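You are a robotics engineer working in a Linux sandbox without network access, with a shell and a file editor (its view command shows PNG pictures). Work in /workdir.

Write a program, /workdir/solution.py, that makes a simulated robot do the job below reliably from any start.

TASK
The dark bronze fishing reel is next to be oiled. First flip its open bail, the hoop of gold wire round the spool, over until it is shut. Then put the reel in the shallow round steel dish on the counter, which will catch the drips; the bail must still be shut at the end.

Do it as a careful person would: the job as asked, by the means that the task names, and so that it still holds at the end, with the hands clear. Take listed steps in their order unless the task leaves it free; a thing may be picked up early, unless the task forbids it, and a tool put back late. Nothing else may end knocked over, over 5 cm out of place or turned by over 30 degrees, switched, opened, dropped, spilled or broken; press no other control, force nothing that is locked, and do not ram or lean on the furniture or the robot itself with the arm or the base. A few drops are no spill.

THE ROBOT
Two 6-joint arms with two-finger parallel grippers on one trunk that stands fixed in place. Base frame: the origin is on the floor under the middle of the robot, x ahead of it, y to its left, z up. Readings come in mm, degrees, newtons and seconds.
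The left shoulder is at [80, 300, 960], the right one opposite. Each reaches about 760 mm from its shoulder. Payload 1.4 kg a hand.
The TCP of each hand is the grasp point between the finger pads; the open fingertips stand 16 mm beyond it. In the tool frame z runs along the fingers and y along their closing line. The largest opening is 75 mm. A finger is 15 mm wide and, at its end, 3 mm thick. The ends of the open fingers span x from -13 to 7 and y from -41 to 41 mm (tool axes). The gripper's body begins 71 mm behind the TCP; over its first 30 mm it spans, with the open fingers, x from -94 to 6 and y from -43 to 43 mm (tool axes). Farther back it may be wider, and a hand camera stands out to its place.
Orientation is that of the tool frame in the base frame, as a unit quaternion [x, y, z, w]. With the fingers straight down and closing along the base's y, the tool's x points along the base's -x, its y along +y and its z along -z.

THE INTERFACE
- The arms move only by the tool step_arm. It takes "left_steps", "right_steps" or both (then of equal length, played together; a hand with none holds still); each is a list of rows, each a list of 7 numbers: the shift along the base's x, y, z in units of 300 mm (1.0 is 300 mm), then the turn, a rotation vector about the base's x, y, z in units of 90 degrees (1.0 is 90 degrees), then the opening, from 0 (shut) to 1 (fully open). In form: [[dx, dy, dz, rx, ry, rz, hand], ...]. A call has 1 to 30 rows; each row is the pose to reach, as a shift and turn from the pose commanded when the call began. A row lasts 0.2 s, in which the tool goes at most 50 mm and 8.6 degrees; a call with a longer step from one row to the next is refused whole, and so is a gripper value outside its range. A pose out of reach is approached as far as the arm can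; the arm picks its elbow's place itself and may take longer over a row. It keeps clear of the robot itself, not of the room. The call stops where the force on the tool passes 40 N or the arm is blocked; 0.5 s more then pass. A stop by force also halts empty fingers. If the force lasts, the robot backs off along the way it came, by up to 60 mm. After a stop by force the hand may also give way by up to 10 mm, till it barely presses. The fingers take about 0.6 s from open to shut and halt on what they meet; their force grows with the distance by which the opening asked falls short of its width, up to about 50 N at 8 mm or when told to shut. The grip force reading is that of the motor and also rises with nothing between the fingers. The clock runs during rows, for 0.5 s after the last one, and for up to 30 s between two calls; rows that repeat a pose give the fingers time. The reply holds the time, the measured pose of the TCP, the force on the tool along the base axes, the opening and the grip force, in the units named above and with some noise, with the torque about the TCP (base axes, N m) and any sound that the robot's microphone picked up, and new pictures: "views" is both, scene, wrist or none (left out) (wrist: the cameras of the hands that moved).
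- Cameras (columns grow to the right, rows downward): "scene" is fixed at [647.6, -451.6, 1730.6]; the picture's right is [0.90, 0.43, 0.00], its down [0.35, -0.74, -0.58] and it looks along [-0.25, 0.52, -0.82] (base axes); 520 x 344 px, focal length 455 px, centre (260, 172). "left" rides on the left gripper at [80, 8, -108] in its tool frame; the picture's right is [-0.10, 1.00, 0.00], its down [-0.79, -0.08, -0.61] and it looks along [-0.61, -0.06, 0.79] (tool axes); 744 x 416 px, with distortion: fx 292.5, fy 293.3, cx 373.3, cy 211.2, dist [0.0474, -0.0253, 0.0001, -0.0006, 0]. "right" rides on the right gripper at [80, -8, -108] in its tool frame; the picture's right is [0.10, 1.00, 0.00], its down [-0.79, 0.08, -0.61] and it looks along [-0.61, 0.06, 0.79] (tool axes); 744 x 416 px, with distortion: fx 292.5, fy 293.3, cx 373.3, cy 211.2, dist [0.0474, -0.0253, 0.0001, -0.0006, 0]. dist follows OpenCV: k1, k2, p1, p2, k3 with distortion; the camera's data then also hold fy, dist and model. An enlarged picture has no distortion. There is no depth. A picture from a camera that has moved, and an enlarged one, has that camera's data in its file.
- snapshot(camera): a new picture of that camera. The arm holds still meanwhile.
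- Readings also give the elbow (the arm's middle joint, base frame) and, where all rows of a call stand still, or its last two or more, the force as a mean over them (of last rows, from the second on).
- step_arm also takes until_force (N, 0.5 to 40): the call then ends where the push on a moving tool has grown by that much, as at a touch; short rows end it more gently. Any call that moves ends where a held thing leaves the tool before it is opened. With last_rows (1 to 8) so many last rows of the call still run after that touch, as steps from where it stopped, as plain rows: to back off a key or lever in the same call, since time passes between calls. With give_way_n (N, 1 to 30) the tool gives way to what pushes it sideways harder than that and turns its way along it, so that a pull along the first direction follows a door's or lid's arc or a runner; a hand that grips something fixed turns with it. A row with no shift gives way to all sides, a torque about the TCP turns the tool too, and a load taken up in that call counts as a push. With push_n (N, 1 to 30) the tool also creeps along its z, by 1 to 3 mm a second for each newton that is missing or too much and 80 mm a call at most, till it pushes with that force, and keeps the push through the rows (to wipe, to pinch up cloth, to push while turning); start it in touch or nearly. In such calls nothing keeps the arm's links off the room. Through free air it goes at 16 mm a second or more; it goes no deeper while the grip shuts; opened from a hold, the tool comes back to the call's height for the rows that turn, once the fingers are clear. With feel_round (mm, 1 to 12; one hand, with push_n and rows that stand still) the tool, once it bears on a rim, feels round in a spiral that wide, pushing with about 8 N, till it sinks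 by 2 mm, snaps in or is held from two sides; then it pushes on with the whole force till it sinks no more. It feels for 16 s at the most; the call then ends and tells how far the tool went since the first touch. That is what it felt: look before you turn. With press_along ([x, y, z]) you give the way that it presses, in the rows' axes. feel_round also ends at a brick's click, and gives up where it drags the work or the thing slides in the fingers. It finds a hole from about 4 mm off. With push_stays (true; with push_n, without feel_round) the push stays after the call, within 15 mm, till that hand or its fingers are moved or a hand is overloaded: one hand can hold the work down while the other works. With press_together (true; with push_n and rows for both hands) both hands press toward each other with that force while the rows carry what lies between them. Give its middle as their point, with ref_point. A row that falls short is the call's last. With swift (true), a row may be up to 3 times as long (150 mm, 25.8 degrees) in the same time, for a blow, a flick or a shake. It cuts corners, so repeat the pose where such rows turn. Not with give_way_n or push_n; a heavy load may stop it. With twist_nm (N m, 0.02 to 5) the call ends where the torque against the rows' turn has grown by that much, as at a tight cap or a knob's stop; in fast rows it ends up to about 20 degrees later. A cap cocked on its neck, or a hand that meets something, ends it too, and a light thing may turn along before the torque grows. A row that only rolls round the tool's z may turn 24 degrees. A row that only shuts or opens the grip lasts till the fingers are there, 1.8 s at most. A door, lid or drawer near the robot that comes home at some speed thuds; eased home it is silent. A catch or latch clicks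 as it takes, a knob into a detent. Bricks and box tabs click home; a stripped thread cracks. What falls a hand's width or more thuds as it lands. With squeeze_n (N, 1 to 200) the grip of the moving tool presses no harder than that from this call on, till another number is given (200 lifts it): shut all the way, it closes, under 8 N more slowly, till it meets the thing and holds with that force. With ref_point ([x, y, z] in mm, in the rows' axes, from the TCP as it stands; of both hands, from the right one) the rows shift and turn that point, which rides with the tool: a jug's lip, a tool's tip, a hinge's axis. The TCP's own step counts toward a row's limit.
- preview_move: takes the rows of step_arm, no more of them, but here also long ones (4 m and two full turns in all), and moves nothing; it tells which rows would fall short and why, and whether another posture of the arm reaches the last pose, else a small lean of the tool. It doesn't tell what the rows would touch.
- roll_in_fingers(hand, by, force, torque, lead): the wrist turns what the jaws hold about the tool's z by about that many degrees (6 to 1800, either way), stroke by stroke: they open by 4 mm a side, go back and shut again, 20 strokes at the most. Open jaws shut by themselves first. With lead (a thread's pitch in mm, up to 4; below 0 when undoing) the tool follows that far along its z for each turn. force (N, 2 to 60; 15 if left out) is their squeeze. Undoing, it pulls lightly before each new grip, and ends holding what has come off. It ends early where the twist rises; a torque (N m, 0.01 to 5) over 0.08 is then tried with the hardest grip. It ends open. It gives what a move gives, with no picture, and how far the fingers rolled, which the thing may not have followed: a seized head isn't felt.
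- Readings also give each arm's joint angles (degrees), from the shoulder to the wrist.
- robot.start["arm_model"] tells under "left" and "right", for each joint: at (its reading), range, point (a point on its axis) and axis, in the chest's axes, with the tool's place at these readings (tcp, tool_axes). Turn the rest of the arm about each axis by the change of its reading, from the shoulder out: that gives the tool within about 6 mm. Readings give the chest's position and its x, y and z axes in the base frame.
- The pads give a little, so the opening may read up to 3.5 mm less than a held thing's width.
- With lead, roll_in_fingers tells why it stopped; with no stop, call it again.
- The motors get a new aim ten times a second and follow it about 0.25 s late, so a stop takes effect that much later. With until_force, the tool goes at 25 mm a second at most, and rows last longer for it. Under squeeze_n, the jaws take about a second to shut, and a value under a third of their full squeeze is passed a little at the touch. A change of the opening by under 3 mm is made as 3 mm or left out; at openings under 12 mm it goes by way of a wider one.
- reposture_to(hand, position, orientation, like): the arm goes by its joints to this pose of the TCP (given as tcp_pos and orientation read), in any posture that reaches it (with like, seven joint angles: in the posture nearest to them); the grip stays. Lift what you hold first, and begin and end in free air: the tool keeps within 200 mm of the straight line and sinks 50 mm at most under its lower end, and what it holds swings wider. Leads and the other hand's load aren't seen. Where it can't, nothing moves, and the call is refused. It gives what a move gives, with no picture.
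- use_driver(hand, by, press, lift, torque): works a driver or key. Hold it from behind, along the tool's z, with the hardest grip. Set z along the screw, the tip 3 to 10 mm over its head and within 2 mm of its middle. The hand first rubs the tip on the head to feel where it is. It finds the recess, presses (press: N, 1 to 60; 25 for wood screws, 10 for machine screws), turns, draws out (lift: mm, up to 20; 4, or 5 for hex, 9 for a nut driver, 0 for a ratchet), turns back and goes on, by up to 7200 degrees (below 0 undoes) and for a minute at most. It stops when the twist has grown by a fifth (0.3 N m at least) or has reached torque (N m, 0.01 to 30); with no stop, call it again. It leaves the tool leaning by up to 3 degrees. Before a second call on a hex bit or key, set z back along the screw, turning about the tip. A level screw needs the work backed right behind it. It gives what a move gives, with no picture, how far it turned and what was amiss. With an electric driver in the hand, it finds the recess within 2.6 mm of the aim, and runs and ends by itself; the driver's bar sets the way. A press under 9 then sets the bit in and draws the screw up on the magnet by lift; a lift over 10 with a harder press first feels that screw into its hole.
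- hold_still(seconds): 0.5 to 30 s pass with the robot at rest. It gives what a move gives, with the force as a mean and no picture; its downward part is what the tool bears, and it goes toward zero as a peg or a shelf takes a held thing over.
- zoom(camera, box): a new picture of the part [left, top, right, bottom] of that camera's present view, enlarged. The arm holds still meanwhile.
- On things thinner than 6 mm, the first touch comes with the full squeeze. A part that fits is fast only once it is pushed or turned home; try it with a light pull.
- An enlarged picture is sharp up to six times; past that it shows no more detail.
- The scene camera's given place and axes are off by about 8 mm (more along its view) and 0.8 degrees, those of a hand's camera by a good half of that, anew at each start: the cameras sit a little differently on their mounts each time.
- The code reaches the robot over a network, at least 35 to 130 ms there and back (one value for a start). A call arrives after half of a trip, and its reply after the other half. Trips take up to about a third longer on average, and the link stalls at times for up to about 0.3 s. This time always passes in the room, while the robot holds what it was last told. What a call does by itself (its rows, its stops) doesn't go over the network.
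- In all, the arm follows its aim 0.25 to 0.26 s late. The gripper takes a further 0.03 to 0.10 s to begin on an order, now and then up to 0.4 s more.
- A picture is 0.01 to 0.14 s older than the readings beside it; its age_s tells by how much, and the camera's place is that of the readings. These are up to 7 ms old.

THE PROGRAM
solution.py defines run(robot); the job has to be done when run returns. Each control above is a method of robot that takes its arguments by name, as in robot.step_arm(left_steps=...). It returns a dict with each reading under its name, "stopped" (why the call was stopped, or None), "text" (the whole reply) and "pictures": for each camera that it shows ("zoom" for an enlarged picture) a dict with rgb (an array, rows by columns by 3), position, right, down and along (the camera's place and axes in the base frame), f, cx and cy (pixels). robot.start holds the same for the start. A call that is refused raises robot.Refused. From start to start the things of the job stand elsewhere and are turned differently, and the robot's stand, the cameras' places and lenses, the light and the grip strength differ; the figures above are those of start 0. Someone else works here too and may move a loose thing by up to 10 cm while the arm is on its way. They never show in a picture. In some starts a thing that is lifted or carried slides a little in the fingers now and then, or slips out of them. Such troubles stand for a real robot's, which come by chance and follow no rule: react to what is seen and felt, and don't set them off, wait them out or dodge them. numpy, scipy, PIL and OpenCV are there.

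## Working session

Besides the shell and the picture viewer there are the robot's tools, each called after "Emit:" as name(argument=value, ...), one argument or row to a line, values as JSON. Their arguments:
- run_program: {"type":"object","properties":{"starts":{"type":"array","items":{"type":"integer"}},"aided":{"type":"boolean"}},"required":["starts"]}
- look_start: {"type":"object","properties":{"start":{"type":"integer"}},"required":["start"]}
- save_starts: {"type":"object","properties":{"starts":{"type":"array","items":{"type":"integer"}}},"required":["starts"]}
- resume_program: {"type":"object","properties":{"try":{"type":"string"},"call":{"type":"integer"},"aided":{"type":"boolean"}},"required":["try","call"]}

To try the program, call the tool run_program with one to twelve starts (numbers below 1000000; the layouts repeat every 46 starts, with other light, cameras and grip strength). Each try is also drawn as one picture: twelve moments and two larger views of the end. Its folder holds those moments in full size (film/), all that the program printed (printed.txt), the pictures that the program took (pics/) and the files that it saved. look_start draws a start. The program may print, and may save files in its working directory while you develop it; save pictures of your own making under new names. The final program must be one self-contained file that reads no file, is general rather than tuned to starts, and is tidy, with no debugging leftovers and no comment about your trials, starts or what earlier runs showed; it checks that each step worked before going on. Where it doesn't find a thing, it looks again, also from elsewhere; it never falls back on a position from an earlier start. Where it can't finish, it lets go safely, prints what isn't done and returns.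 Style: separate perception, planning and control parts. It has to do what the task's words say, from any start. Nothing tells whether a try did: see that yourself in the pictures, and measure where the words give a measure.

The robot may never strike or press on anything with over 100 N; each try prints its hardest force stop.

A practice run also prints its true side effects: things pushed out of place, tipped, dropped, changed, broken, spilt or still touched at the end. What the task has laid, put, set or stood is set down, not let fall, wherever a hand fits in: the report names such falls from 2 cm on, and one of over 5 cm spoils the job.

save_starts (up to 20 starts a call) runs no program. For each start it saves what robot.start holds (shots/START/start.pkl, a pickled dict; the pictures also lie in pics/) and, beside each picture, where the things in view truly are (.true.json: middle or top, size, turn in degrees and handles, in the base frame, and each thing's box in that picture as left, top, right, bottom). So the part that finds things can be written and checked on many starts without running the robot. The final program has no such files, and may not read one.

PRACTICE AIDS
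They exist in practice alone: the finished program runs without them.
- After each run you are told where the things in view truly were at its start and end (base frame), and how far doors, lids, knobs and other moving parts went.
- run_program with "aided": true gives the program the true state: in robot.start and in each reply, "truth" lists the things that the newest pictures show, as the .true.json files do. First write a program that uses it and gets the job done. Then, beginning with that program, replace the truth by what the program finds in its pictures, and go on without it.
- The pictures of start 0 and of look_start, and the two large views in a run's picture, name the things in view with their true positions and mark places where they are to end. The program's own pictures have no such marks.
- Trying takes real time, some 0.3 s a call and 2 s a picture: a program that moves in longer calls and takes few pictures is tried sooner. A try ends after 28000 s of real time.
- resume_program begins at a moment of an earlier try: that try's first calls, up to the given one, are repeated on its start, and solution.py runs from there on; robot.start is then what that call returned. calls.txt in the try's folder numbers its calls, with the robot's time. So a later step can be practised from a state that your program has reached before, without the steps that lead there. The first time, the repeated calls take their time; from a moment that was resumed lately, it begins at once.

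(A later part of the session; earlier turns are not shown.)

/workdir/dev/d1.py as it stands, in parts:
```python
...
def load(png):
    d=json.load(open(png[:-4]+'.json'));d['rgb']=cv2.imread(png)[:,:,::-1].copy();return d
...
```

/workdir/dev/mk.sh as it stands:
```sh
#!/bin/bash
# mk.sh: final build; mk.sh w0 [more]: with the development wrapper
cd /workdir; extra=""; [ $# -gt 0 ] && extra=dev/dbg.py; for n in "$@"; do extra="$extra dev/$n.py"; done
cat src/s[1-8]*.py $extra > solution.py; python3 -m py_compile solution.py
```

View /workdir/runs/041_start359/film.png

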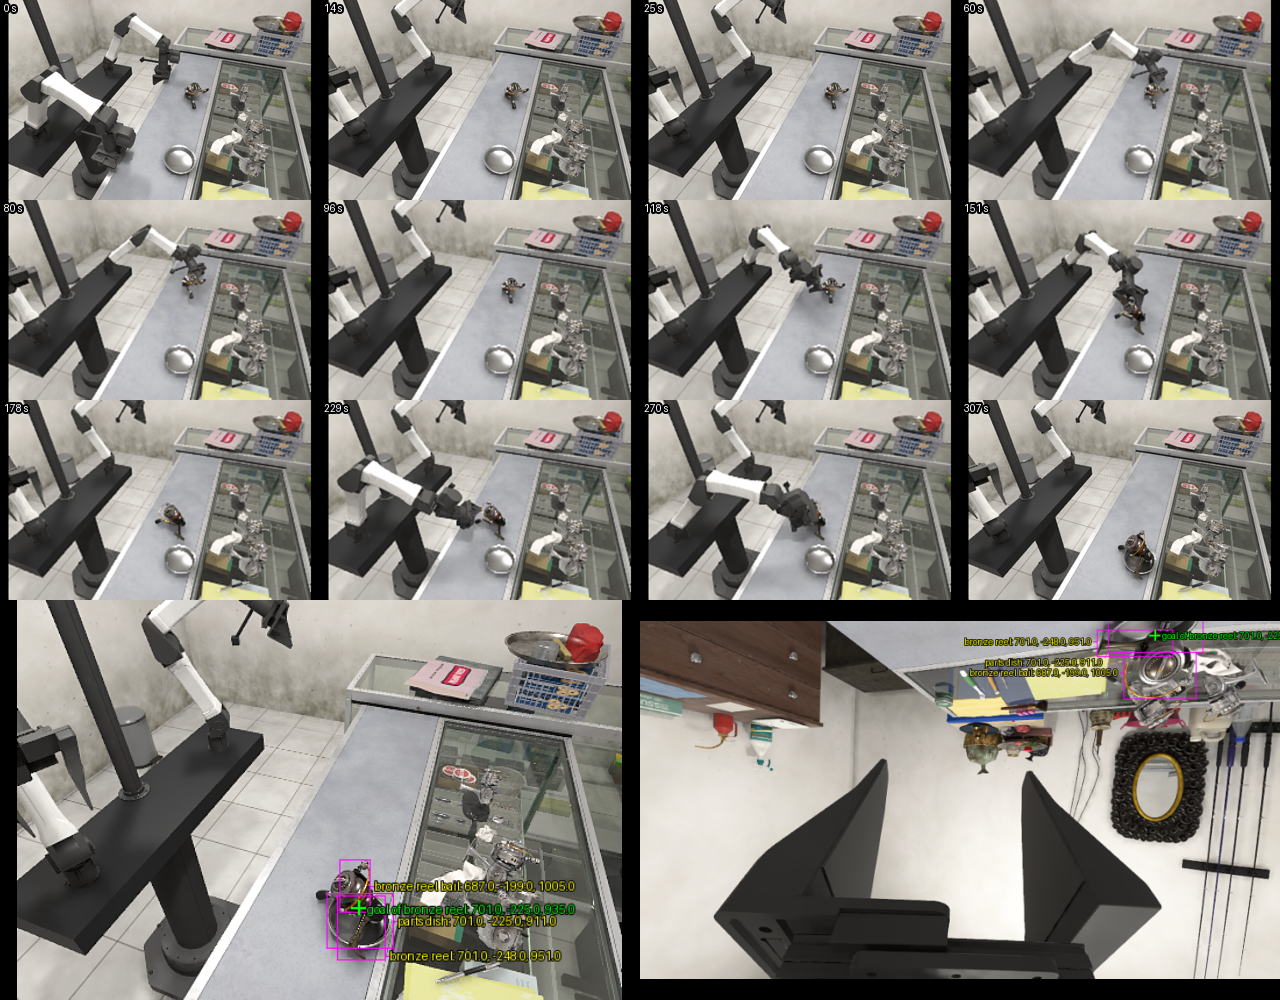

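Emit:
run_program(
  starts=[367,368,369,370,371,372,373,374,375,376,377,378],
)

```text
start 367: the program ran to its end; ended at 174 s after 75 calls; force stops 0; side effects: none; picture: runs/042_start367/film.png
truly, at the start (base frame, mm): bronze reel bail middle [589.0, 135.0, 987.0], turned to 118.0 degrees (shut 0.0, open 118.0); bronze reel middle [658.0, 158.0, 949.0], turned 63.0 degrees; parts dish middle [696.0, -87.0, 911.0], turned 113.0 degrees; bronze reel crank middle [608.0, 143.0, 917.0], turned to -0.3 degrees (shut 0.0, open 360.0); bronze reel rotor middle [619.0, 163.0, 960.0], turned to -1.7 degrees (shut 0.0, open 360.0); bronze reel grip middle [583.0, 94.0, 917.0], turned to 1.9 degrees (shut 0.0, open 360.0); bronze reel spool middle [616.0, 147.0, 980.0], turned 63.0 degrees; bronze reel drag knob middle [613.0, 129.0, 1002.0], turned 63.0 degrees
truly, at the end (base frame, mm): bronze reel bail middle [662.0, -63.0, 1004.0], turned to -0.0 degrees (shut 0.0, open 118.0); bronze reel middle [696.0, -104.0, 951.0], turned 14.0 degrees; parts dish middle [688.0, -85.0, 911.0], turned 114.0 degrees
truly, parts that move: bronze reel bail turns from 0 (shut) to 118 (open) degrees: 118 at the start, -0 to 118 on the way, -0 at the end; bronze reel crank turns from 0 (shut) to 360 (open) degrees: -0.3 at the start, -0.7 to -0.3 on the way, -0.3 at the end; bronze reel rotor turns from 0 (shut) to 360 (open) degrees: -1.7 at the start, -3.6 to -1.7 on the way, -1.7 at the end; bronze reel grip turns from 0 (shut) to 360 (open) degrees: 1.9 at the start, 1.9 to 2.5 on the way, 2.5 at the end; large silver reel bail turns from 0 (shut) to 118 (open) degrees: -0 at the start, -0 to -0 on the way, -0 at the end; bronze reel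 anti-reverse switch turns from -22 (shut) to 22 (open) degrees: -22 at the start, -22 to -22 on the way, -22 at the end; medium silver reel rotor turns from 0 (shut) to 360 (open) degrees: -0 at the start, -0 to -0 on the way, -0 at the end; small silver reel rotor turns from 0 (shut) to 360 (open) degrees: -0 at the start, -0 to -0 on the way, -0 at the end
Setback: no place was found to which the reel can be carried
Done: the bail is shut and the reel lies in the dish.

start 368: the program ran to its end; ended at 261 s after 124 calls; force stops 0; side effects: none; picture: runs/042_start368/film.png
truly, at the start (base frame, mm): bronze reel bail middle [572.0, -12.0, 987.0], turned to 118.0 degrees (shut 0.0, open 118.0); bronze reel middle [568.0, 61.0, 949.0], turned 137.0 degrees; parts dish middle [553.0, -107.0, 911.0], turned 4.0 degrees; bronze reel rotor middle [553.0, 25.0, 960.0], turned to -1.8 degrees (shut 0.0, open 360.0); bronze reel crank middle [569.0, 8.0, 917.0], turned to -0.3 degrees (shut 0.0, open 360.0); bronze reel grip middle [609.0, -29.0, 917.0], turned to 2.0 degrees (shut 0.0, open 360.0); bronze reel spool middle [567.0, 18.0, 980.0], turned 137.0 degrees; bronze reel drag knob middle [584.0, 10.0, 1002.0], turned 137.0 degrees
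truly, at the end (base frame, mm): bronze reel bail middle [580.0, -96.0, 1003.0], turned to -0.0 degrees (shut 0.0, open 118.0); bronze reel middle [526.0, -101.0, 951.0], turned -111.0 degrees; parts dish middle [553.0, -107.0, 911.0], turned 4.0 degrees
truly, parts that move: bronze reel bail turns from 0 (shut) to 118 (open) degrees: 118 at the start, -0 to 118 on the way, -0 at the end; bronze reel rotor turns from 0 (shut) to 360 (open) degrees: -1.8 at the start, -3.7 to -0.5 on the way, -3.5 at the end; bronze reel crank turns from 0 (shut) to 360 (open) degrees: -0.3 at the start, -0.7 to -0.1 on the way, -0.7 at the end; bronze reel grip turns from 0 (shut) to 360 (open) degrees: 2 at the start, -0.4 to 9.2 on the way, 9 at the end; small silver reel rotor turns from 0 (shut) to 360 (open) degrees: -0 at the start, -0 to -0 on the way, -0 at the end; small silver reel bail turns from 0 (shut) to 118 (open) degrees: -0 at the start, -0 to -0 on the way, -0 at the end; small silver reel crank turns from 0 (shut) to 360 (open) degrees: -0 at the start, -0 to -0 on the way, -0 at the end; small silver reel grip turns from 0 (shut) to 360 (open) degrees: 0 at the start, 0 to 0 on the way, 0 at the end
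Done: the bail is shut and the reel lies in the dish.

start 369: the program ran to its end; ended at 167 s after 70 calls; force stops 0; side effects: none; picture: runs/042_start369/film.png
truly, at the start (base frame, mm): bronze reel bail middle [661.0, 131.0, 987.0], turned to 118.0 degrees (shut 0.0, open 118.0); bronze reel middle [588.0, 134.0, 949.0], turned -138.0 degrees; parts dish middle [561.0, -121.0, 911.0], turned -14.0 degrees; bronze reel drag knob middle [641.0, 145.0, 1002.0], turned -138.0 degrees; bronze reel spool middle [631.0, 129.0, 980.0], turned -138.0 degrees; bronze reel rotor middle [622.0, 115.0, 960.0], turned to -1.8 degrees (shut 0.0, open 360.0); bronze reel crank middle [640.0, 130.0, 917.0], turned to -0.3 degrees (shut 0.0, open 360.0); bronze reel anti-reverse switch middle [630.0, 84.0, 944.0], turned to -22.0 degrees (shut -22.0, open 22.0); bronze reel grip middle [681.0, 167.0, 917.0], turned to 1.8 degrees (shut 0.0, open 360.0)
truly, at the end (base frame, mm): bronze reel bail middle [583.0, -124.0, 1004.0], turned to -0.0 degrees (shut 0.0, open 118.0); bronze reel middle [538.0, -99.0, 951.0], turned -143.0 degrees; parts dish middle [561.0, -121.0, 911.0], turned -14.0 degrees
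truly, parts that move: bronze reel bail turns from 0 (shut) to 118 (open) degrees: 118 at the start, -0 to 118 on the way, -0 at the end; bronze reel rotor turns from 0 (shut) to 360 (open) degrees: -1.8 at the start, -3.8 to 3.3 on the way, 3.3 at the end; bronze reel crank turns from 0 (shut) to 360 (open) degrees: -0.3 at the start, -0.7 to 0.6 on the way, 0.6 at the end; bronze reel anti-reverse switch turns from -22 (shut) to 22 (open) degrees: -22 at the start, -22 to -22 on the way, -22 at the end; bronze reel grip turns from 0 (shut) to 360 (open) degrees: 1.8 at the start, 1.8 to 9 on the way, 7.1 at the end; small silver reel rotor turns from 0 (shut) to 360 (open) degrees: -0 at the start, -0 to -0 on the way, -0 at the end; small silver reel bail turns from 0 (shut) to 118 (open) degrees: -0 at the start, -0 to -0 on the way, -0 at the end; small silver reel crank turns from 0 (shut) to 360 (open) degrees: -0 at the start, -0 to -0 on the way, -0 at the end
Done: the bail is shut and the reel lies in the dish.

start 370: the program ran to its end; ended at 161 s after 75 calls; force stops 0; side effects: none; picture: runs/042_start370/film.png
truly, at the start (base frame, mm): bronze reel bail middle [415.0, 27.0, 987.0], turned to 118.0 degrees (shut 0.0, open 118.0); bronze reel middle [475.0, 67.0, 949.0], turned 78.0 degrees; parts dish middle [396.0, -280.0, 911.0], turned -7.0 degrees; bronze reel anti-reverse switch middle [412.0, 83.0, 944.0], turned to -22.0 degrees (shut -22.0, open 22.0); bronze reel rotor middle [436.0, 62.0, 960.0], turned to -1.8 degrees (shut 0.0, open 360.0); bronze reel spool middle [438.0, 46.0, 980.0], turned 78.0 degrees; bronze reel drag knob middle [439.0, 28.0, 1002.0], turned 78.0 degrees; bronze reel crank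 middle [430.0, 40.0, 917.0], turned to -0.3 degrees (shut 0.0, open 360.0); bronze reel grip middle [420.0, -14.0, 917.0], turned to 1.9 degrees (shut 0.0, open 360.0)
truly, at the end (base frame, mm): bronze reel bail middle [364.0, -293.0, 1003.0], turned to -0.0 degrees (shut 0.0, open 118.0); bronze reel middle [419.0, -289.0, 951.0], turned 69.0 degrees; parts dish middle [395.0, -281.0, 911.0], turned -7.0 degrees; bronze reel drag knob middle [381.0, -327.0, 1004.0], turned 69.0 degrees; bronze reel spool middle [380.0, -308.0, 982.0], turned 69.0 degrees; bronze reel rotor middle [380.0, -291.0, 963.0], turned to -3.3 degrees (shut 0.0, open 360.0); bronze reel grip middle [353.0, -363.0, 918.0], turned to 2.5 degrees (shut 0.0, open 360.0); bronze reel anti-reverse switch middle [357.0, -267.0, 949.0], turned to -22.0 degrees (shut -22.0, open 22.0); bronze reel crank middle [370.0, -310.0, 920.0], turned to -0.6 degrees (shut 0.0, open 360.0)
truly, parts that move: bronze reel bail turns from 0 (shut) to 118 (open) degrees: 118 at the start, -0 to 118 on the way, -0 at the end; bronze reel anti-reverse switch turns from -22 (shut) to 22 (open) degrees: -22 at the start, -22 to -22 on the way, -22 at the end; bronze reel rotor turns from 0 (shut) to 360 (open) degrees: -1.8 at the start, -3.6 to -1.8 on the way, -3.3 at the end; bronze reel crank turns from 0 (shut) to 360 (open) degrees: -0.3 at the start, -0.7 to -0.3 on the way, -0.6 at the end; bronze reel grip turns from 0 (shut) to 360 (open) degrees: 1.9 at the start, 1.9 to 2.5 on the way, 2.5 at the end; medium silver reel rotor turns from 0 (shut) to 360 (open) degrees: -0 at the start, -0 to -0 on the way, -0 at the end; large silver reel bail turns from 0 (shut) to 118 (open) degrees: -0 at the start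, -0 to -0 on the way, -0 at the end; medium silver reel crank turns from 0 (shut) to 360 (open) degrees: -0 at the start, -0 to -0 on the way, -0 at the end
Done: the bail is shut and the reel lies in the dish.

start 371: the program ran to its end; ended at 158 s after 74 calls; force stops 0; side effects: none; picture: runs/042_start371/film.png
truly, at the start (base frame, mm): bronze reel bail middle [457.0, -52.0, 987.0], turned to 118.0 degrees (shut 0.0, open 118.0); bronze reel middle [499.0, 7.0, 949.0], turned 100.0 degrees; parts dish middle [412.0, -173.0, 911.0], turned 1.0 degrees; bronze reel anti-reverse switch middle [434.0, -2.0, 944.0], turned to -22.0 degrees (shut -22.0, open 22.0); bronze reel rotor middle [465.0, -12.0, 960.0], turned to 0.7 degrees (shut 0.0, open 360.0); bronze reel spool middle [472.0, -27.0, 980.0], turned 100.0 degrees; bronze reel drag knob middle [480.0, -43.0, 1002.0], turned 100.0 degrees; bronze reel crank middle [467.0, -35.0, 917.0], turned to 0.1 degrees (shut 0.0, open 360.0); bronze reel grip middle [477.0, -89.0, 917.0], turned to 4.2 degrees (shut 0.0, open 360.0)
truly, at the end (base frame, mm): bronze reel bail middle [389.0, -194.0, 1004.0], turned to -0.0 degrees (shut 0.0, open 118.0); bronze reel middle [438.0, -172.0, 951.0], turned 89.0 degrees; parts dish middle [412.0, -172.0, 911.0], turned 1.0 degrees; bronze reel drag knob middle [416.0, -221.0, 1003.0], turned 89.0 degrees; bronze reel spool middle [408.0, -203.0, 982.0], turned 89.0 degrees; bronze reel grip middle [402.0, -263.0, 917.0], turned to 5.8 degrees (shut 0.0, open 360.0); bronze reel rotor middle [402.0, -187.0, 963.0], turned to -2.0 degrees (shut 0.0, open 360.0); bronze reel anti-reverse switch middle [372.0, -172.0, 950.0],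 turned to -22.0 degrees (shut -22.0, open 22.0); bronze reel crank middle [399.0, -208.0, 920.0], turned to -0.4 degrees (shut 0.0, open 360.0)
truly, parts that move: bronze reel bail turns from 0 (shut) to 118 (open) degrees: 118 at the start, -0 to 118 on the way, -0 at the end; bronze reel anti-reverse switch turns from -22 (shut) to 22 (open) degrees: -22 at the start, -22 to -22 on the way, -22 at the end; bronze reel rotor turns from 0 (shut) to 360 (open) degrees: 0.7 at the start, -2.3 to 0.7 on the way, -2 at the end; bronze reel crank turns from 0 (shut) to 360 (open) degrees: 0.1 at the start, -0.4 to 0.1 on the way, -0.4 at the end; bronze reel grip turns from 0 (shut) to 360 (open) degrees: 4.2 at the start, 4.2 to 5.9 on the way, 5.8 at the end; large silver reel bail turns from 0 (shut) to 118 (open) degrees: -0 at the start, -0 to -0 on the way, -0 at the end; large silver reel rotor turns from 0 (shut) to 360 (open) degrees: 0 at the start, 0 to 0 on the way, 0 at the end; medium silver reel rotor turns from 0 (shut) to 360 (open) degrees: -0 at the start, -0 to -0 on the way, -0 at the end
Done: the bail is shut and the reel lies in the dish.

start 372: the program ran to its end; ended at 168 s after 75 calls; force stops 0; side effects: none; picture: runs/042_start372/film.png
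truly, at the start (base frame, mm): bronze reel bail middle [484.0, 181.0, 987.0], turned to 118.0 degrees (shut 0.0, open 118.0); bronze reel middle [441.0, 123.0, 949.0], turned -82.0 degrees; parts dish middle [475.0, -256.0, 911.0], turned -94.0 degrees; bronze reel grip middle [466.0, 218.0, 917.0], turned to 2.0 degrees (shut 0.0, open 360.0); bronze reel crank middle [474.0, 164.0, 917.0], turned to -0.4 degrees (shut 0.0, open 360.0); bronze reel drag knob middle [462.0, 173.0, 1002.0], turned -82.0 degrees; bronze reel spool middle [469.0, 156.0, 980.0], turned -82.0 degrees; bronze reel rotor middle [476.0, 141.0, 960.0], turned to -1.9 degrees (shut 0.0, open 360.0)
truly, at the end (base frame, mm): bronze reel bail middle [496.0, -239.0, 1003.0], turned to -0.0 degrees (shut 0.0, open 118.0); bronze reel middle [443.0, -252.0, 951.0], turned -102.0 degrees; parts dish middle [475.0, -256.0, 911.0], turned -95.0 degrees; bronze reel drag knob middle [475.0, -207.0, 1003.0], turned -102.0 degrees; bronze reel spool middle [478.0, -227.0, 982.0], turned -102.0 degrees; bronze reel rotor middle [481.0, -244.0, 963.0], turned to -3.5 degrees (shut 0.0, open 360.0); bronze reel anti-reverse switch middle [508.0, -264.0, 950.0], turned to -22.0 degrees (shut -22.0, open 22.0); bronze reel crank middle [488.0, -223.0, 920.0], turned to -0.7 degrees (shut 0.0, open 360.0); bronze reel grip middle [496.0, -169.0, 917.0], turned to 1.3 degrees (shut 0.0, open 360.0)
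truly, parts that move: bronze reel bail turns from 0 (shut) to 118 (open) degrees: 118 at the start, -0 to 118 on the way, -0 at the end; bronze reel grip turns from 0 (shut) to 360 (open) degrees: 2 at the start, 0.5 to 2.4 on the way, 1.3 at the end; bronze reel crank turns from 0 (shut) to 360 (open) degrees: -0.4 at the start, -0.7 to -0.3 on the way, -0.7 at the end; bronze reel rotor turns from 0 (shut) to 360 (open) degrees: -1.9 at the start, -3.7 to -1.5 on the way, -3.5 at the end; small silver reel rotor turns from 0 (shut) to 360 (open) degrees: -0 at the start, -0 to -0 on the way, -0 at the end; small silver reel bail turns from 0 (shut) to 118 (open) degrees: -0 at the start, -0 to -0 on the way, -0 at the end; small silver reel crank turns from 0 (shut) to 360 (open) degrees: -0 at the start, -0 to -0 on the way, -0 at the end; small silver reel grip turns from 0 (shut) to 360 (open) degrees: 0 at the start, 0 to 0 on the way, 0 at the end
Done: the bail is shut and the reel lies in the dish.

start 373: the program ran to its end; ended at 232 s after 112 calls; force stops 0; side effects: none; picture: runs/042_start373/film.png
truly, at the start (base frame, mm): bronze reel bail middle [619.0, 208.0, 986.0], turned to 118.0 degrees (shut 0.0, open 118.0); bronze reel middle [565.0, 257.0, 949.0], turned -177.0 degrees; parts dish middle [497.0, -113.0, 911.0], turned -122.0 degrees; bronze reel rotor middle [580.0, 220.0, 960.0], turned to -2.8 degrees (shut 0.0, open 360.0); bronze reel crank middle [603.0, 220.0, 917.0], turned to -0.5 degrees (shut 0.0, open 360.0); bronze reel spool middle [595.0, 226.0, 980.0], turned -177.0 degrees; bronze reel drag knob middle [613.0, 232.0, 1002.0], turned -177.0 degrees; bronze reel grip middle [657.0, 223.0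, 917.0], turned to 1.9 degrees (shut 0.0, open 360.0)
truly, at the end (base frame, mm): bronze reel bail middle [525.0, -112.0, 1003.0], turned to -0.0 degrees (shut 0.0, open 118.0); bronze reel middle [473.0, -98.0, 951.0], turned -131.0 degrees; parts dish middle [497.0, -113.0, 911.0], turned -122.0 degrees
truly, parts that move: bronze reel bail turns from 0 (shut) to 118 (open) degrees: 118 at the start, -0 to 118 on the way, -0 at the end; bronze reel rotor turns from 0 (shut) to 360 (open) degrees: -2.8 at the start, -3.8 to -2.8 on the way, -3.5 at the end; bronze reel crank turns from 0 (shut) to 360 (open) degrees: -0.5 at the start, -0.7 to -0.5 on the way, -0.7 at the end; bronze reel grip turns from 0 (shut) to 360 (open) degrees: 1.9 at the start, 1.4 to 6.2 on the way, 6.1 at the end; small silver reel rotor turns from 0 (shut) to 360 (open) degrees: -0 at the start, -0 to -0 on the way, -0 at the end; small silver reel bail turns from 0 (shut) to 118 (open) degrees: -0 at the start, -0 to -0 on the way, -0 at the end; small silver reel crank turns from 0 (shut) to 360 (open) degrees: -0 at the start, -0 to -0 on the way, -0 at the end; large silver reel bail turns from 0 (shut) to 118 (open) degrees: -0 at the start, -0 to -0 on the way, -0 at the end
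Done: the bail is shut and the reel lies in the dish.

start 374: the program ran to its end; ended at 175 s after 78 calls; force stops 0; side effects: none; picture: runs/042_start374/film.png
truly, at the start (base frame, mm): bronze reel bail middle [470.0, 205.0, 987.0], turned to 118.0 degrees (shut 0.0, open 118.0); bronze reel middle [496.0, 137.0, 949.0], turned -24.0 degrees; parts dish middle [518.0, -303.0, 911.0], turned -107.0 degrees; bronze reel grip middle [429.0, 209.0, 917.0], turned to 1.9 degrees (shut 0.0, open 360.0); bronze reel drag knob middle [465.0, 181.0, 1002.0], turned -24.0 degrees; bronze reel spool middle [483.0, 178.0, 980.0], turned -24.0 degrees; bronze reel crank middle [479.0, 187.0, 917.0], turned to -0.3 degrees (shut 0.0, open 360.0); bronze reel rotor middle [500.0, 176.0, 960.0], turned to -1.7 degrees (shut 0.0, open 360.0)
truly, at the end (base frame, mm): bronze reel bail middle [512.0, -275.0, 1003.0], turned to -0.0 degrees (shut 0.0, open 118.0); bronze reel middle [498.0, -327.0, 951.0], turned -40.0 degrees; parts dish middle [518.0, -303.0, 911.0], turned -107.0 degrees; bronze reel drag knob middle [474.0, -279.0, 1003.0], turned -40.0 degrees; bronze reel spool middle [493.0, -285.0, 982.0], turned -40.0 degrees; bronze reel rotor middle [509.0, -290.0, 963.0], turned to -3.5 degrees (shut 0.0, open 360.0); bronze reel grip middle [451.0, -241.0, 917.0], turned to 3.1 degrees (shut 0.0, open 360.0); bronze reel crank middle [494.0, -274.0, 920.0], turned to -0.7 degrees (shut 0.0, open 360.0); bronze reel anti-reverse switch middle [539.0, -277.0, 950.0], turned to -22.0 degrees (shut -22.0, open 22.0)
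truly, parts that move: bronze reel bail turns from 0 (shut) to 118 (open) degrees: 118 at the start, -0 to 118 on the way, -0 at the end; bronze reel grip turns from 0 (shut) to 360 (open) degrees: 1.9 at the start, 1.9 to 3.2 on the way, 3.1 at the end; bronze reel crank turns from 0 (shut) to 360 (open) degrees: -0.3 at the start, -0.7 to -0.3 on the way, -0.7 at the end; bronze reel rotor turns from 0 (shut) to 360 (open) degrees: -1.7 at the start, -3.6 to -1.7 on the way, -3.5 at the end; bronze reel anti-reverse switch turns from -22 (shut) to 22 (open) degrees: -22 at the start, -22 to -22 on the way, -22 at the end; medium silver reel rotor turns from 0 (shut) to 360 (open) degrees: -0 at the start, -0 to -0 on the way, -0 at the end; small silver reel rotor turns from 0 (shut) to 360 (open) degrees: -0 at the start, -0 to -0 on the way, -0 at the end; small silver reel crank turns from 0 (shut) to 360 (open) degrees: -0 at the start, -0 to -0 on the way, -0 at the end
Done: the bail is shut and the reel lies in the dish.

start 375: the program ran to its end; ended at 274 s after 122 calls; force stops 0; side effects: none; picture: runs/042_start375/film.png
truly, at the start (base frame, mm): bronze reel bail middle [620.0, 174.0, 987.0], turned to 118.0 degrees (shut 0.0, open 118.0); bronze reel middle [556.0, 209.0, 949.0], turned -164.0 degrees; parts dish middle [434.0, -278.0, 911.0], turned 171.0 degrees; bronze reel rotor middle [579.0, 177.0, 960.0], turned to -1.8 degrees (shut 0.0, open 360.0); bronze reel spool middle [593.0, 185.0, 980.0], turned -164.0 degrees; bronze reel drag knob middle [608.0, 195.0, 1002.0], turned -164.0 degrees; bronze reel crank middle [601.0, 182.0, 917.0], turned to -0.3 degrees (shut 0.0, open 360.0); bronze reel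 grip middle [654.0, 197.0, 917.0], turned to 1.9 degrees (shut 0.0, open 360.0)
truly, at the end (base frame, mm): bronze reel bail middle [452.0, -256.0, 1003.0], turned to -0.0 degrees (shut 0.0, open 118.0); bronze reel middle [403.0, -280.0, 951.0], turned -89.0 degrees; parts dish middle [434.0, -278.0, 911.0], turned 172.0 degrees; bronze reel drag knob middle [424.0, -230.0, 1003.0], turned -89.0 degrees; bronze reel spool middle [432.0, -249.0, 982.0], turned -89.0 degrees; bronze reel rotor middle [438.0, -264.0, 963.0], turned to -3.5 degrees (shut 0.0, open 360.0); bronze reel anti-reverse switch middle [469.0, -278.0, 950.0], turned to -22.0 degrees (shut -22.0, open 22.0); bronze reel crank middle [441.0, -243.0, 920.0], turned to -0.7 degrees (shut 0.0, open 360.0); bronze reel grip middle [436.0, -188.0, 917.0], turned to 8.4 degrees (shut 0.0, open 360.0)
truly, parts that move: bronze reel bail turns from 0 (shut) to 118 (open) degrees: 118 at the start, -0 to 118 on the way, -0 at the end; bronze reel rotor turns from 0 (shut) to 360 (open) degrees: -1.8 at the start, -3.8 to -1.8 on the way, -3.5 at the end; bronze reel crank turns from 0 (shut) to 360 (open) degrees: -0.3 at the start, -0.7 to -0.3 on the way, -0.7 at the end; bronze reel grip turns from 0 (shut) to 360 (open) degrees: 1.9 at the start, 1.9 to 8.9 on the way, 8.4 at the end; large silver reel bail turns from 0 (shut) to 118 (open) degrees: -0 at the start, -0 to -0 on the way, -0 at the end; medium silver reel rotor turns from 0 (shut) to 360 (open) degrees: -0 at the start, -0 to -0 on the way, -0 at the end; medium silver reel bail turns from 0 (shut) to 118 (open) degrees: -0 at the start, -0 to -0 on the way, -0 at the end; small silver reel rotor turns from 0 (shut) to 360 (open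) degrees: -0 at the start, -0 to -0 on the way, -0 at the end
Done: the bail is shut and the reel lies in the dish.

start 376: the program ran to its end; ended at 175 s after 80 calls; force stops 0; side effects: none; picture: runs/042_start376/film.png
truly, at the start (base frame, mm): bronze reel bail middle [492.0, -33.0, 987.0], turned to 118.0 degrees (shut 0.0, open 118.0); bronze reel middle [562.0, -52.0, 949.0], turned 29.0 degrees; parts dish middle [538.0, -252.0, 911.0], turned -49.0 degrees; bronze reel anti-reverse switch middle [532.0, 6.0, 944.0], turned to -22.0 degrees (shut -22.0, open 22.0); bronze reel rotor middle [533.0, -26.0, 960.0], turned to -2.0 degrees (shut 0.0, open 360.0); bronze reel spool middle [521.0, -38.0, 980.0], turned 29.0 degrees; bronze reel drag knob middle [508.0, -51.0, 1002.0], turned 29.0 degrees; bronze reel crank middle [512.0, -36.0, 917.0], turned to -0.4 degrees (shut 0.0, open 360.0); bronze reel grip middle [464.0, -63.0, 917.0], turned to 2.7 degrees (shut 0.0, open 360.0)
truly, at the end (base frame, mm): bronze reel bail middle [460.0, -306.0, 1003.0], turned to -0.0 degrees (shut 0.0, open 118.0); bronze reel middle [498.0, -345.0, 951.0], turned 19.0 degrees; parts dish middle [490.0, -323.0, 911.0], turned -41.0 degrees; bronze reel drag knob middle [444.0, -340.0, 1004.0], turned 19.0 degrees; bronze reel spool middle [459.0, -327.0, 982.0], turned 19.0 degrees; bronze reel grip middle [399.0, -342.0, 918.0], turned to 4.6 degrees (shut 0.0, open 360.0); bronze reel rotor middle [472.0, -316.0, 963.0], turned to -3.5 degrees (shut 0.0, open 360.0); bronze reel crank middle [450.0, -321.0, 920.0], turned to -0.7 degrees (shut 0.0, open 360.0); bronze reel anti-reverse switch middle [475.0, -284.0, 949.0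], turned to -22.0 degrees (shut -22.0, open 22.0)
truly, parts that move: bronze reel bail turns from 0 (shut) to 118 (open) degrees: 118 at the start, -0 to 118 on the way, -0 at the end; bronze reel anti-reverse switch turns from -22 (shut) to 22 (open) degrees: -22 at the start, -22 to -22 on the way, -22 at the end; bronze reel rotor turns from 0 (shut) to 360 (open) degrees: -2 at the start, -3.7 to -2 on the way, -3.5 at the end; bronze reel crank turns from 0 (shut) to 360 (open) degrees: -0.4 at the start, -0.7 to -0.4 on the way, -0.7 at the end; bronze reel grip turns from 0 (shut) to 360 (open) degrees: 2.7 at the start, 2.7 to 4.6 on the way, 4.6 at the end; large silver reel bail turns from 0 (shut) to 118 (open) degrees: -0 at the start, -0 to -0 on the way, -0 at the end; medium silver reel rotor turns from 0 (shut) to 360 (open) degrees: -0 at the start, -0 to -0 on the way, -0 at the end; large silver reel rotor turns from 0 (shut) to 360 (open) degrees: 0 at the start, 0 to 0 on the way, 0 at the end
Done: the bail is shut and the reel lies in the dish.

start 377: the program ran to its end; ended at 168 s after 79 calls; force stops 0; side effects: none; picture: runs/042_start377/film.png
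truly, at the start (base frame, mm): bronze reel bail middle [617.0, 224.0, 986.0], turned to 118.0 degrees (shut 0.0, open 118.0); bronze reel middle [566.0, 173.0, 949.0], turned -91.0 degrees; parts dish middle [566.0, -157.0, 911.0], turned 161.0 degrees; bronze reel drag knob middle [593.0, 219.0, 1002.0], turned -91.0 degrees; bronze reel spool middle [598.0, 201.0, 980.0], turned -91.0 degrees; bronze reel grip middle [605.0, 263.0, 917.0], turned to 1.6 degrees (shut 0.0, open 360.0); bronze reel rotor middle [603.0, 185.0, 960.0], turned to -2.8 degrees (shut 0.0, open 360.0); bronze reel crank middle [604.0, 208.0, 917.0], turned to -0.5 degrees (shut 0.0, open 360.0)
truly, at the end (base frame, mm): bronze reel bail middle [586.0, -144.0, 1004.0], turned to -0.0 degrees (shut 0.0, open 118.0); bronze reel middle [535.0, -158.0, 951.0], turned -99.0 degrees; parts dish middle [566.0, -157.0, 911.0], turned 161.0 degrees; bronze reel drag knob middle [564.0, -112.0, 1003.0], turned -99.0 degrees; bronze reel spool middle [569.0, -132.0, 982.0], turned -99.0 degrees; bronze reel rotor middle [572.0, -148.0, 963.0], turned to 0.6 degrees (shut 0.0, open 360.0)
truly, parts that move: bronze reel bail turns from 0 (shut) to 118 (open) degrees: 118 at the start, -0 to 118 on the way, -0 at the end; bronze reel grip turns from 0 (shut) to 360 (open) degrees: 1.6 at the start, 1.6 to 5.1 on the way, 5.1 at the end; bronze reel rotor turns from 0 (shut) to 360 (open) degrees: -2.8 at the start, -3.9 to 0.6 on the way, 0.6 at the end; bronze reel crank turns from 0 (shut) to 360 (open) degrees: -0.5 at the start, -0.7 to 0.1 on the way, 0.1 at the end; small silver reel rotor turns from 0 (shut) to 360 (open) degrees: -0 at the start, -0 to -0 on the way, -0 at the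 end; small silver reel crank turns from 0 (shut) to 360 (open) degrees: -0 at the start, -0 to -0 on the way, -0 at the end; small silver reel grip turns from 0 (shut) to 360 (open) degrees: 0 at the start, 0 to 0 on the way, 0 at the end; small silver reel bail turns from 0 (shut) to 118 (open) degrees: -0 at the start, -0 to -0 on the way, -0 at the end
Done: the bail is shut and the reel lies in the dish.

start 378: the program ran to its end; ended at 171 s after 73 calls; force stops 0; side effects: none; picture: runs/042_start378/film.png
truly, at the start (base frame, mm): bronze reel bail middle [592.0, 269.0, 986.0], turned to 118.0 degrees (shut 0.0, open 118.0); bronze reel middle [532.0, 227.0, 949.0], turned -101.0 degrees; parts dish middle [627.0, -161.0, 911.0], turned 78.0 degrees; bronze reel crank middle [577.0, 256.0, 917.0], turned to -0.5 degrees (shut 0.0, open 360.0); bronze reel grip middle [586.0, 310.0, 917.0], turned to 1.7 degrees (shut 0.0, open 360.0); bronze reel rotor middle [571.0, 233.0, 960.0], turned to -2.8 degrees (shut 0.0, open 360.0); bronze reel spool middle [569.0, 249.0, 980.0], turned -101.0 degrees; bronze reel drag knob middle [568.0, 268.0, 1002.0], turned -101.0 degrees
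truly, at the end (base frame, mm): bronze reel bail middle [645.0, -135.0, 1003.0], turned to -0.0 degrees (shut 0.0, open 118.0); bronze reel middle [601.0, -167.0, 951.0], turned -80.0 degrees; parts dish middle [627.0, -161.0, 911.0], turned 78.0 degrees
truly, parts that move: bronze reel bail turns from 0 (shut) to 118 (open) degrees: 118 at the start, -0 to 118 on the way, -0 at the end; bronze reel crank turns from 0 (shut) to 360 (open) degrees: -0.5 at the start, -0.7 to -0.5 on the way, -0.7 at the end; bronze reel grip turns from 0 (shut) to 360 (open) degrees: 1.7 at the start, -1.5 to 2.1 on the way, 0.8 at the end; bronze reel rotor turns from 0 (shut) to 360 (open) degrees: -2.8 at the start, -3.8 to -2.8 on the way, -3.5 at the end; small silver reel rotor turns from 0 (shut) to 360 (open) degrees: -0 at the start, -0 to -0 on the way, -0 at the end; small silver reel crank turns from 0 (shut) to 360 (open) degrees: -0 at the start, -0 to -0 on the way, -0 at the end; small silver reel bail turns from 0 (shut) to 118 (open) degrees: -0 at the start, -0 to -0 on the way, -0 at the end; small silver reel grip turns from 0 (shut) to 360 (open) degrees: 0 at the start, 0 to 0 on the way, 0 at the end
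Done: the bail is shut and the reel lies in the dish.
```

```bash
cd /workdir; python3 - <<'E'
import cv2,numpy as np
a=[cv2.imread(f'runs/042_start{s}/film.png')[:600] for s in (376,367)]
cv2.imwrite('viz/a.png',np.vstack(a))
E
tail -32 runs/042_start367/calls.txt | tr '\n' ';'; dev/mk.sh w0
```

```text
44 108.4 s snapshot;45 109.0 s zoom;46 118.0 s step_arm;47 119.1 s hold_still;48 119.2 s zoom;49 121.4 s step_arm;50 122.2 s step_arm;51 123.0 s step_arm;52 123.8 s step_arm;53 125.2 s step_arm;54 125.9 s step_arm;55 127.6 s step_arm;56 128.4 s step_arm;57 129.6 s step_arm;58 130.7 s hold_still;59 130.7 s zoom;60 139.3 s step_arm;61 140.4 s hold_still;62 140.5 s zoom;63 140.8 s zoom;64 142.2 s hold_still;65 142.2 s zoom;66 153.4 s step_arm;67 155.8 s step_arm;68 156.6 s step_arm;69 157.8 s step_arm;70 158.8 s step_arm;71 161.2 s step_arm;72 167.7 s step_arm;73 168.8 s hold_still;74 168.9 s zoom;75 173.6 s zoom;
```

View /workdir/viz/a.png

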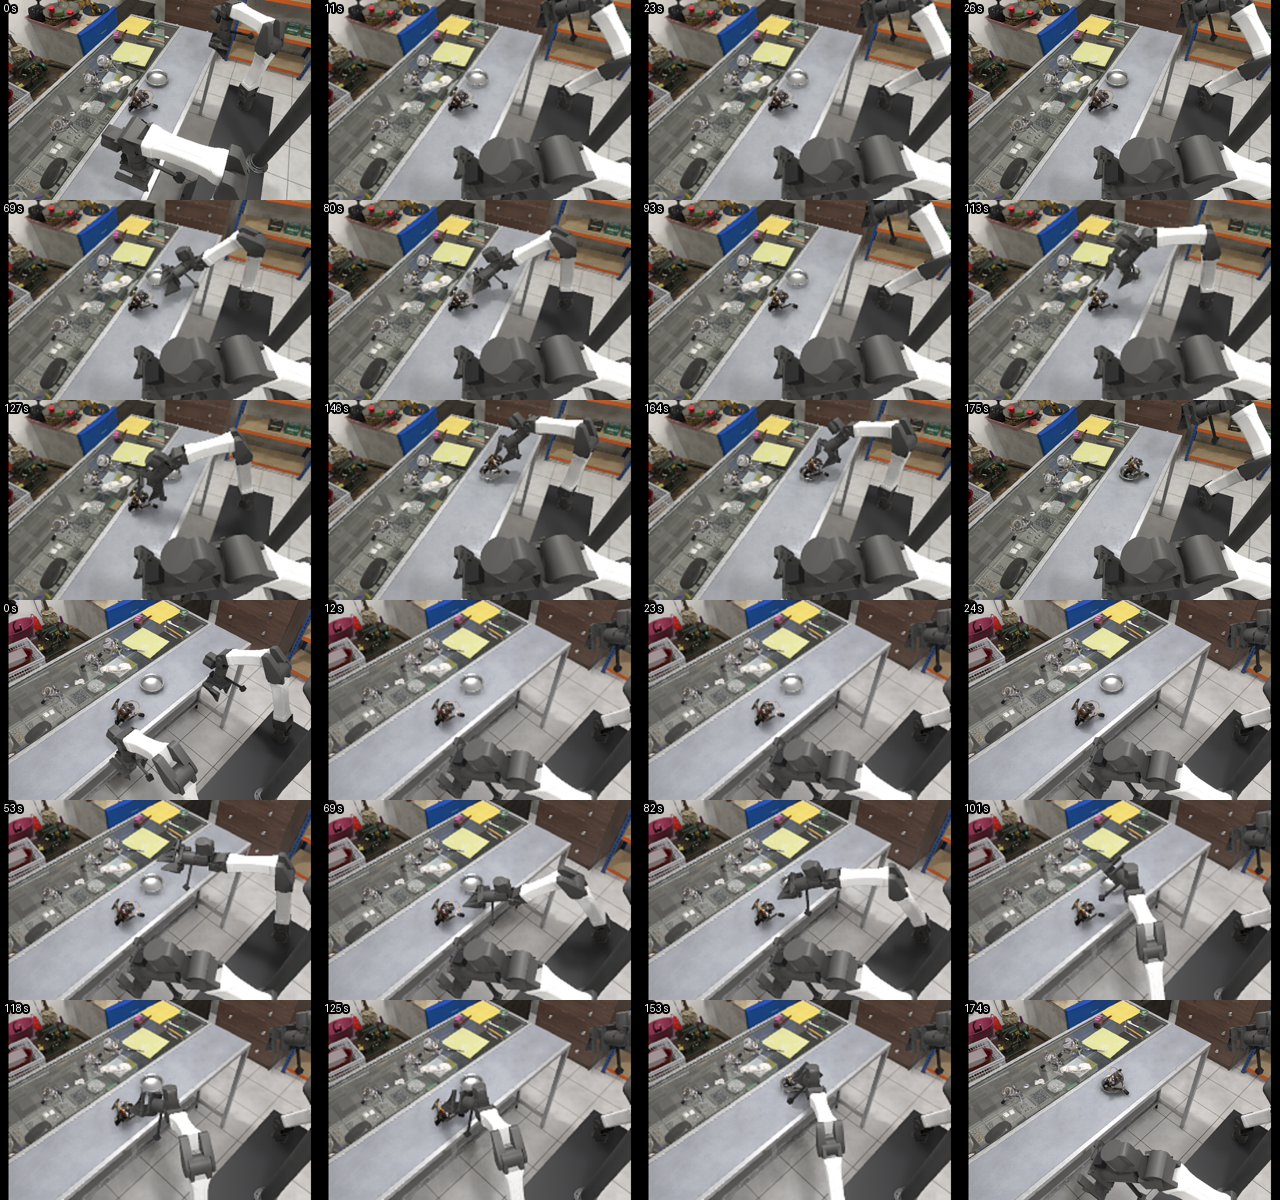

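Emit:
run_program(
  starts=[367,376],
)

```text
start 367: the program ran to its end; ended at 190 s after 85 calls; force stops 0; side effects: none; picture: runs/043_start367/film.png
truly, at the start (base frame, mm): bronze reel bail middle [589.0, 135.0, 987.0], turned to 118.0 degrees (shut 0.0, open 118.0); bronze reel middle [658.0, 158.0, 949.0], turned 63.0 degrees; parts dish middle [696.0, -87.0, 911.0], turned 113.0 degrees; bronze reel crank middle [608.0, 143.0, 917.0], turned to -0.3 degrees (shut 0.0, open 360.0); bronze reel rotor middle [619.0, 163.0, 960.0], turned to -1.7 degrees (shut 0.0, open 360.0); bronze reel grip middle [583.0, 94.0, 917.0], turned to 1.9 degrees (shut 0.0, open 360.0); bronze reel spool middle [616.0, 147.0, 980.0], turned 63.0 degrees; bronze reel drag knob middle [613.0, 129.0, 1002.0], turned 63.0 degrees
truly, at the end (base frame, mm): bronze reel bail middle [662.0, -97.0, 1003.0], turned to -0.0 degrees (shut 0.0, open 118.0); bronze reel middle [717.0, -92.0, 951.0], turned 69.0 degrees; parts dish middle [696.0, -87.0, 911.0], turned 113.0 degrees
truly, parts that move: bronze reel bail turns from 0 (shut) to 118 (open) degrees: 118 at the start, -0 to 118 on the way, -0 at the end; bronze reel crank turns from 0 (shut) to 360 (open) degrees: -0.3 at the start, -0.7 to -0.3 on the way, -0.7 at the end; bronze reel rotor turns from 0 (shut) to 360 (open) degrees: -1.7 at the start, -3.6 to -1.7 on the way, -3.5 at the end; bronze reel grip turns from 0 (shut) to 360 (open) degrees: 1.9 at the start, 1.9 to 3.4 on the way, 3.4 at the end; bronze reel anti-reverse switch turns from -22 (shut) to 22 (open) degrees: -22 at the start, -22 to -22 on the way, -22 at the end; medium silver reel rotor turns from 0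 (shut) to 360 (open) degrees: -0 at the start, -0 to -0 on the way, -0 at the end; large silver reel bail turns from 0 (shut) to 118 (open) degrees: -0 at the start, -0 to -0 on the way, -0 at the end; large silver reel rotor turns from 0 (shut) to 360 (open) degrees: 0 at the start, 0 to 0 on the way, 0 at the end
Done: the bail is shut and the reel lies in the dish.
Fr(-40,11) Lr(-64,18) calls 85 t 188 cpu 68 fails 1

start 376: the program ran to its end; ended at 165 s after 76 calls; force stops 0; side effects: none; picture: runs/043_start376/film.png
truly, at the start (base frame, mm): bronze reel bail middle [492.0, -33.0, 987.0], turned to 118.0 degrees (shut 0.0, open 118.0); bronze reel middle [562.0, -52.0, 949.0], turned 29.0 degrees; parts dish middle [538.0, -252.0, 911.0], turned -49.0 degrees; bronze reel anti-reverse switch middle [532.0, 6.0, 944.0], turned to -22.0 degrees (shut -22.0, open 22.0); bronze reel rotor middle [533.0, -26.0, 960.0], turned to -2.0 degrees (shut 0.0, open 360.0); bronze reel spool middle [521.0, -38.0, 980.0], turned 29.0 degrees; bronze reel drag knob middle [508.0, -51.0, 1002.0], turned 29.0 degrees; bronze reel crank middle [512.0, -36.0, 917.0], turned to -0.4 degrees (shut 0.0, open 360.0); bronze reel grip middle [464.0, -63.0, 917.0], turned to 2.7 degrees (shut 0.0, open 360.0)
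truly, at the end (base frame, mm): bronze reel bail middle [507.0, -233.0, 1003.0], turned to -0.0 degrees (shut 0.0, open 118.0); bronze reel middle [545.0, -273.0, 951.0], turned 19.0 degrees; parts dish middle [538.0, -252.0, 911.0], turned -49.0 degrees; bronze reel drag knob middle [491.0, -268.0, 1004.0], turned 19.0 degrees; bronze reel spool middle [506.0, -255.0, 982.0], turned 19.0 degrees; bronze reel grip middle [447.0, -269.0, 918.0], turned to 7.0 degrees (shut 0.0, open 360.0); bronze reel rotor middle [519.0, -244.0, 963.0], turned to -3.5 degrees (shut 0.0, open 360.0); bronze reel crank middle [498.0, -249.0, 920.0], turned to -0.7 degrees (shut 0.0, open 360.0); bronze reel anti-reverse switch middle [523.0, -211.0, 949.0], turned to -22.0 degrees (shut -22.0, open 22.0)
truly, parts that move: bronze reel bail turns from 0 (shut) to 118 (open) degrees: 118 at the start, -0 to 118 on the way, -0 at the end; bronze reel anti-reverse switch turns from -22 (shut) to 22 (open) degrees: -22 at the start, -22 to -22 on the way, -22 at the end; bronze reel rotor turns from 0 (shut) to 360 (open) degrees: -2 at the start, -3.7 to -2 on the way, -3.5 at the end; bronze reel crank turns from 0 (shut) to 360 (open) degrees: -0.4 at the start, -0.7 to -0.4 on the way, -0.7 at the end; bronze reel grip turns from 0 (shut) to 360 (open) degrees: 2.7 at the start, 2.7 to 7 on the way, 7 at the end; large silver reel bail turns from 0 (shut) to 118 (open) degrees: -0 at the start, -0 to -0 on the way, -0 at the end; medium silver reel rotor turns from 0 (shut) to 360 (open) degrees: -0 at the start, -0 to -0 on the way, -0 at the end; large silver reel rotor turns from 0 (shut) to 360 (open) degrees: 0 at the start, 0 to 0 on the way, 0 at the end
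Done: the bail is shut and the reel lies in the dish.
Fr(9,18) Lr(0,50) calls 76 t 163 cpu 70 fails 0
```

```bash
cd /workdir; for s in 367 376; do echo == $s; sed -n '/pick_up/,$p' runs/043_start$s/notes.txt | cut -c1-150; done
```

```text
== 367
c54 t138 pick_up Lr(-64,18)
   #15 c57 right reel 0.63 954 ok bail 0 0 d [-0.2  0.  -0.3  0.9 -0.8 -0.2] 
c61 t148 set_grip (('right', 0), array([623.2, 139.8, 989.4]))
c64 t152 deliver 
   #16 c66 right reel 0.59 764 ok  d [-0.3  0.4  1.4 -0.7 -0.9 -0.3] 
   #17 c69 right dish 0.32 96 FAIL  d [0. 0. 0. 0. 0. 0.] 
   #18 c70 scene dish 0.61 507 ok  d [ 0.   0.  -0.   0.2  0.3 -0. ] 
   #19 c72 right reel 0.60 786 ok  d [-0.2  0.2 -0.7  0.4 -0.5  0. ] 
c72 t165 set_down (array([690.2, -91.5, 961. ]), array([  0.5,  -1. ,   1. ,   2.1,   2.2, -29. ]))
c77 t174 set_grip (('right', 75.0), array([ 685.1, -120. ,  991. ]))
c78 t175 back_out 
c78 t175 set_grip (('right', 75.0), array([ 685.1, -119.4,  991.1]))
c80 t179 survey 
   #21 c84 scene reel 0.63 1132 ok bail 0 0 d [ 0.7 -0.  -2.1 -1.7  1.1 -0.1] 
   #22 c85 scene dish 0.65 441 ok  d [0.  0.  0.  0.1 0.5 0. ] 
== 376
c43 t110 pick_up Lr(0,50)
   #10 c46 right reel 0.59 1142 ok bail 0 0 d [ 0.1  0.   0.2  1.3 -0.3  0.1] 
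c52 t124 set_grip (('right', 0), array([515.9, -41.3, 997.4]))
c55 t127 deliver 
   #11 c57 right reel 0.59 1099 ok bail 0 0 d [ 0.1 -0.1  0.2 -0.2  0.9  0.1] 
   #12 c60 right dish 0.31 279 ok  d [-0.  -0.   0.  -0.7  0.8 -0. ] 
   #13 c62 right reel 0.57 1120 ok bail 0 0 d [-0.2 -0.1  0.1  0.1 -0.1 -0.3] 
c62 t141 set_down (array([ 530.1, -243. ,  961. ]), array([  0.4,  -0.5,  -0.1,   2.4,   0.9, -31.1]))
c69 t152 set_grip (('right', 75.0), array([ 503.1, -260.6,  999.4]))
c70 t153 back_out 
c70 t153 set_grip (('right', 75.0), array([ 503. , -260.3,  999.4]))
c72 t157 survey 
   #15 c75 scene reel 0.62 1115 ok bail 0 0 d [-0.2  0.1 -1.6 -0.5  1.5 -0.3] 
   #16 c76 scene dish 0.59 431 ok  d [ 0.   0.  -0.   0.3  0.4  0. ] 
```

```bash
cd /workdir; cp dev/final_041.py solution.py; ls runs/042_start367/pics | grep json | tr '\n' ' '; cat runs/042_start367/calls.txt | awk '{print $1":"$4}' | tr '\n' ' '; echo; f=$(ls runs/042_start367/pics/*zoom*.json | tail -4 | head -1); cat $f; python3 - <<'E'
import pickle
C=pickle.load(open('/workdir/runs/043_start367/calls.pkl','rb'));print(list(C[0][2].keys()))
E
```

```text
000_left.json 000_right.json 000_scene.json 009_scene.json 010_zoom.json 012_scene.json 013_zoom.json 014_scene.json 019_right.json 020_zoom.json 024_right.json 025_zoom.json 044_zoom.json 045_zoom.json 050_left.json 051_zoom.json 055_left.json 056_zoom.json 060_zoom.json 072_zoom.json 076_zoom.json 077_zoom.json 079_zoom.json 090_zoom.json 091_zoom.json 1:step_arm 2:step_arm 3:hold_still 4:step_arm 5:step_arm 6:hold_still 7:snapshot 8:zoom 9:snapshot 10:zoom 11:snapshot 12:step_arm 13:step_arm 14:hold_still 15:snapshot 16:zoom 17:step_arm 18:hold_still 19:snapshot 20:zoom 21:step_arm 22:step_arm 23:step_arm 24:step_arm 25:step_arm 26:step_arm 27:step_arm 28:step_arm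 29:step_arm 30:step_arm 31:step_arm 32:step_arm 33:hold_still 34:step_arm 35:zoom 36:zoom 37:step_arm 38:step_arm 39:hold_still 40:snapshot 41:zoom 42:step_arm 43:hold_still 44:snapshot 45:zoom 46:step_arm 47:hold_still 48:zoom 49:step_arm 50:step_arm 51:step_arm 52:step_arm 53:step_arm 54:step_arm 55:step_arm 56:step_arm 57:step_arm 58:hold_still 59:zoom 60:step_arm 61:hold_still 62:zoom 63:zoom 64:hold_still 65:zoom 66:step_arm 67:step_arm 68:step_arm 69:step_arm 70:step_arm 71:step_arm 72:step_arm 73:hold_still 74:zoom 75:zoom 
{"position": [-16.3, 578.4, 1959.0], "right": [-0.7057, -0.7085, 0.0], "down": [-0.5475, 0.5454, -0.6346], "along": [0.4496, -0.4479, -0.7728], "f": 2824.5, "cx": 346.7, "cy": 354.3, "age_s": 0.105}['stopped', 'text', 't', 'left_tcp_pos', 'left_orientation', 'left_force', 'left_ft_torque', 'left_opening', 'left_gripper_force', 'left_joint angles', 'left_elbow', 'right_tcp_pos', 'right_orientation', 'right_force', 'right_ft_torque', 'right_opening', 'right_gripper_force', 'right_joint angles', 'right_elbow', 'chest position', 'chest axes', 'arm_model']
```

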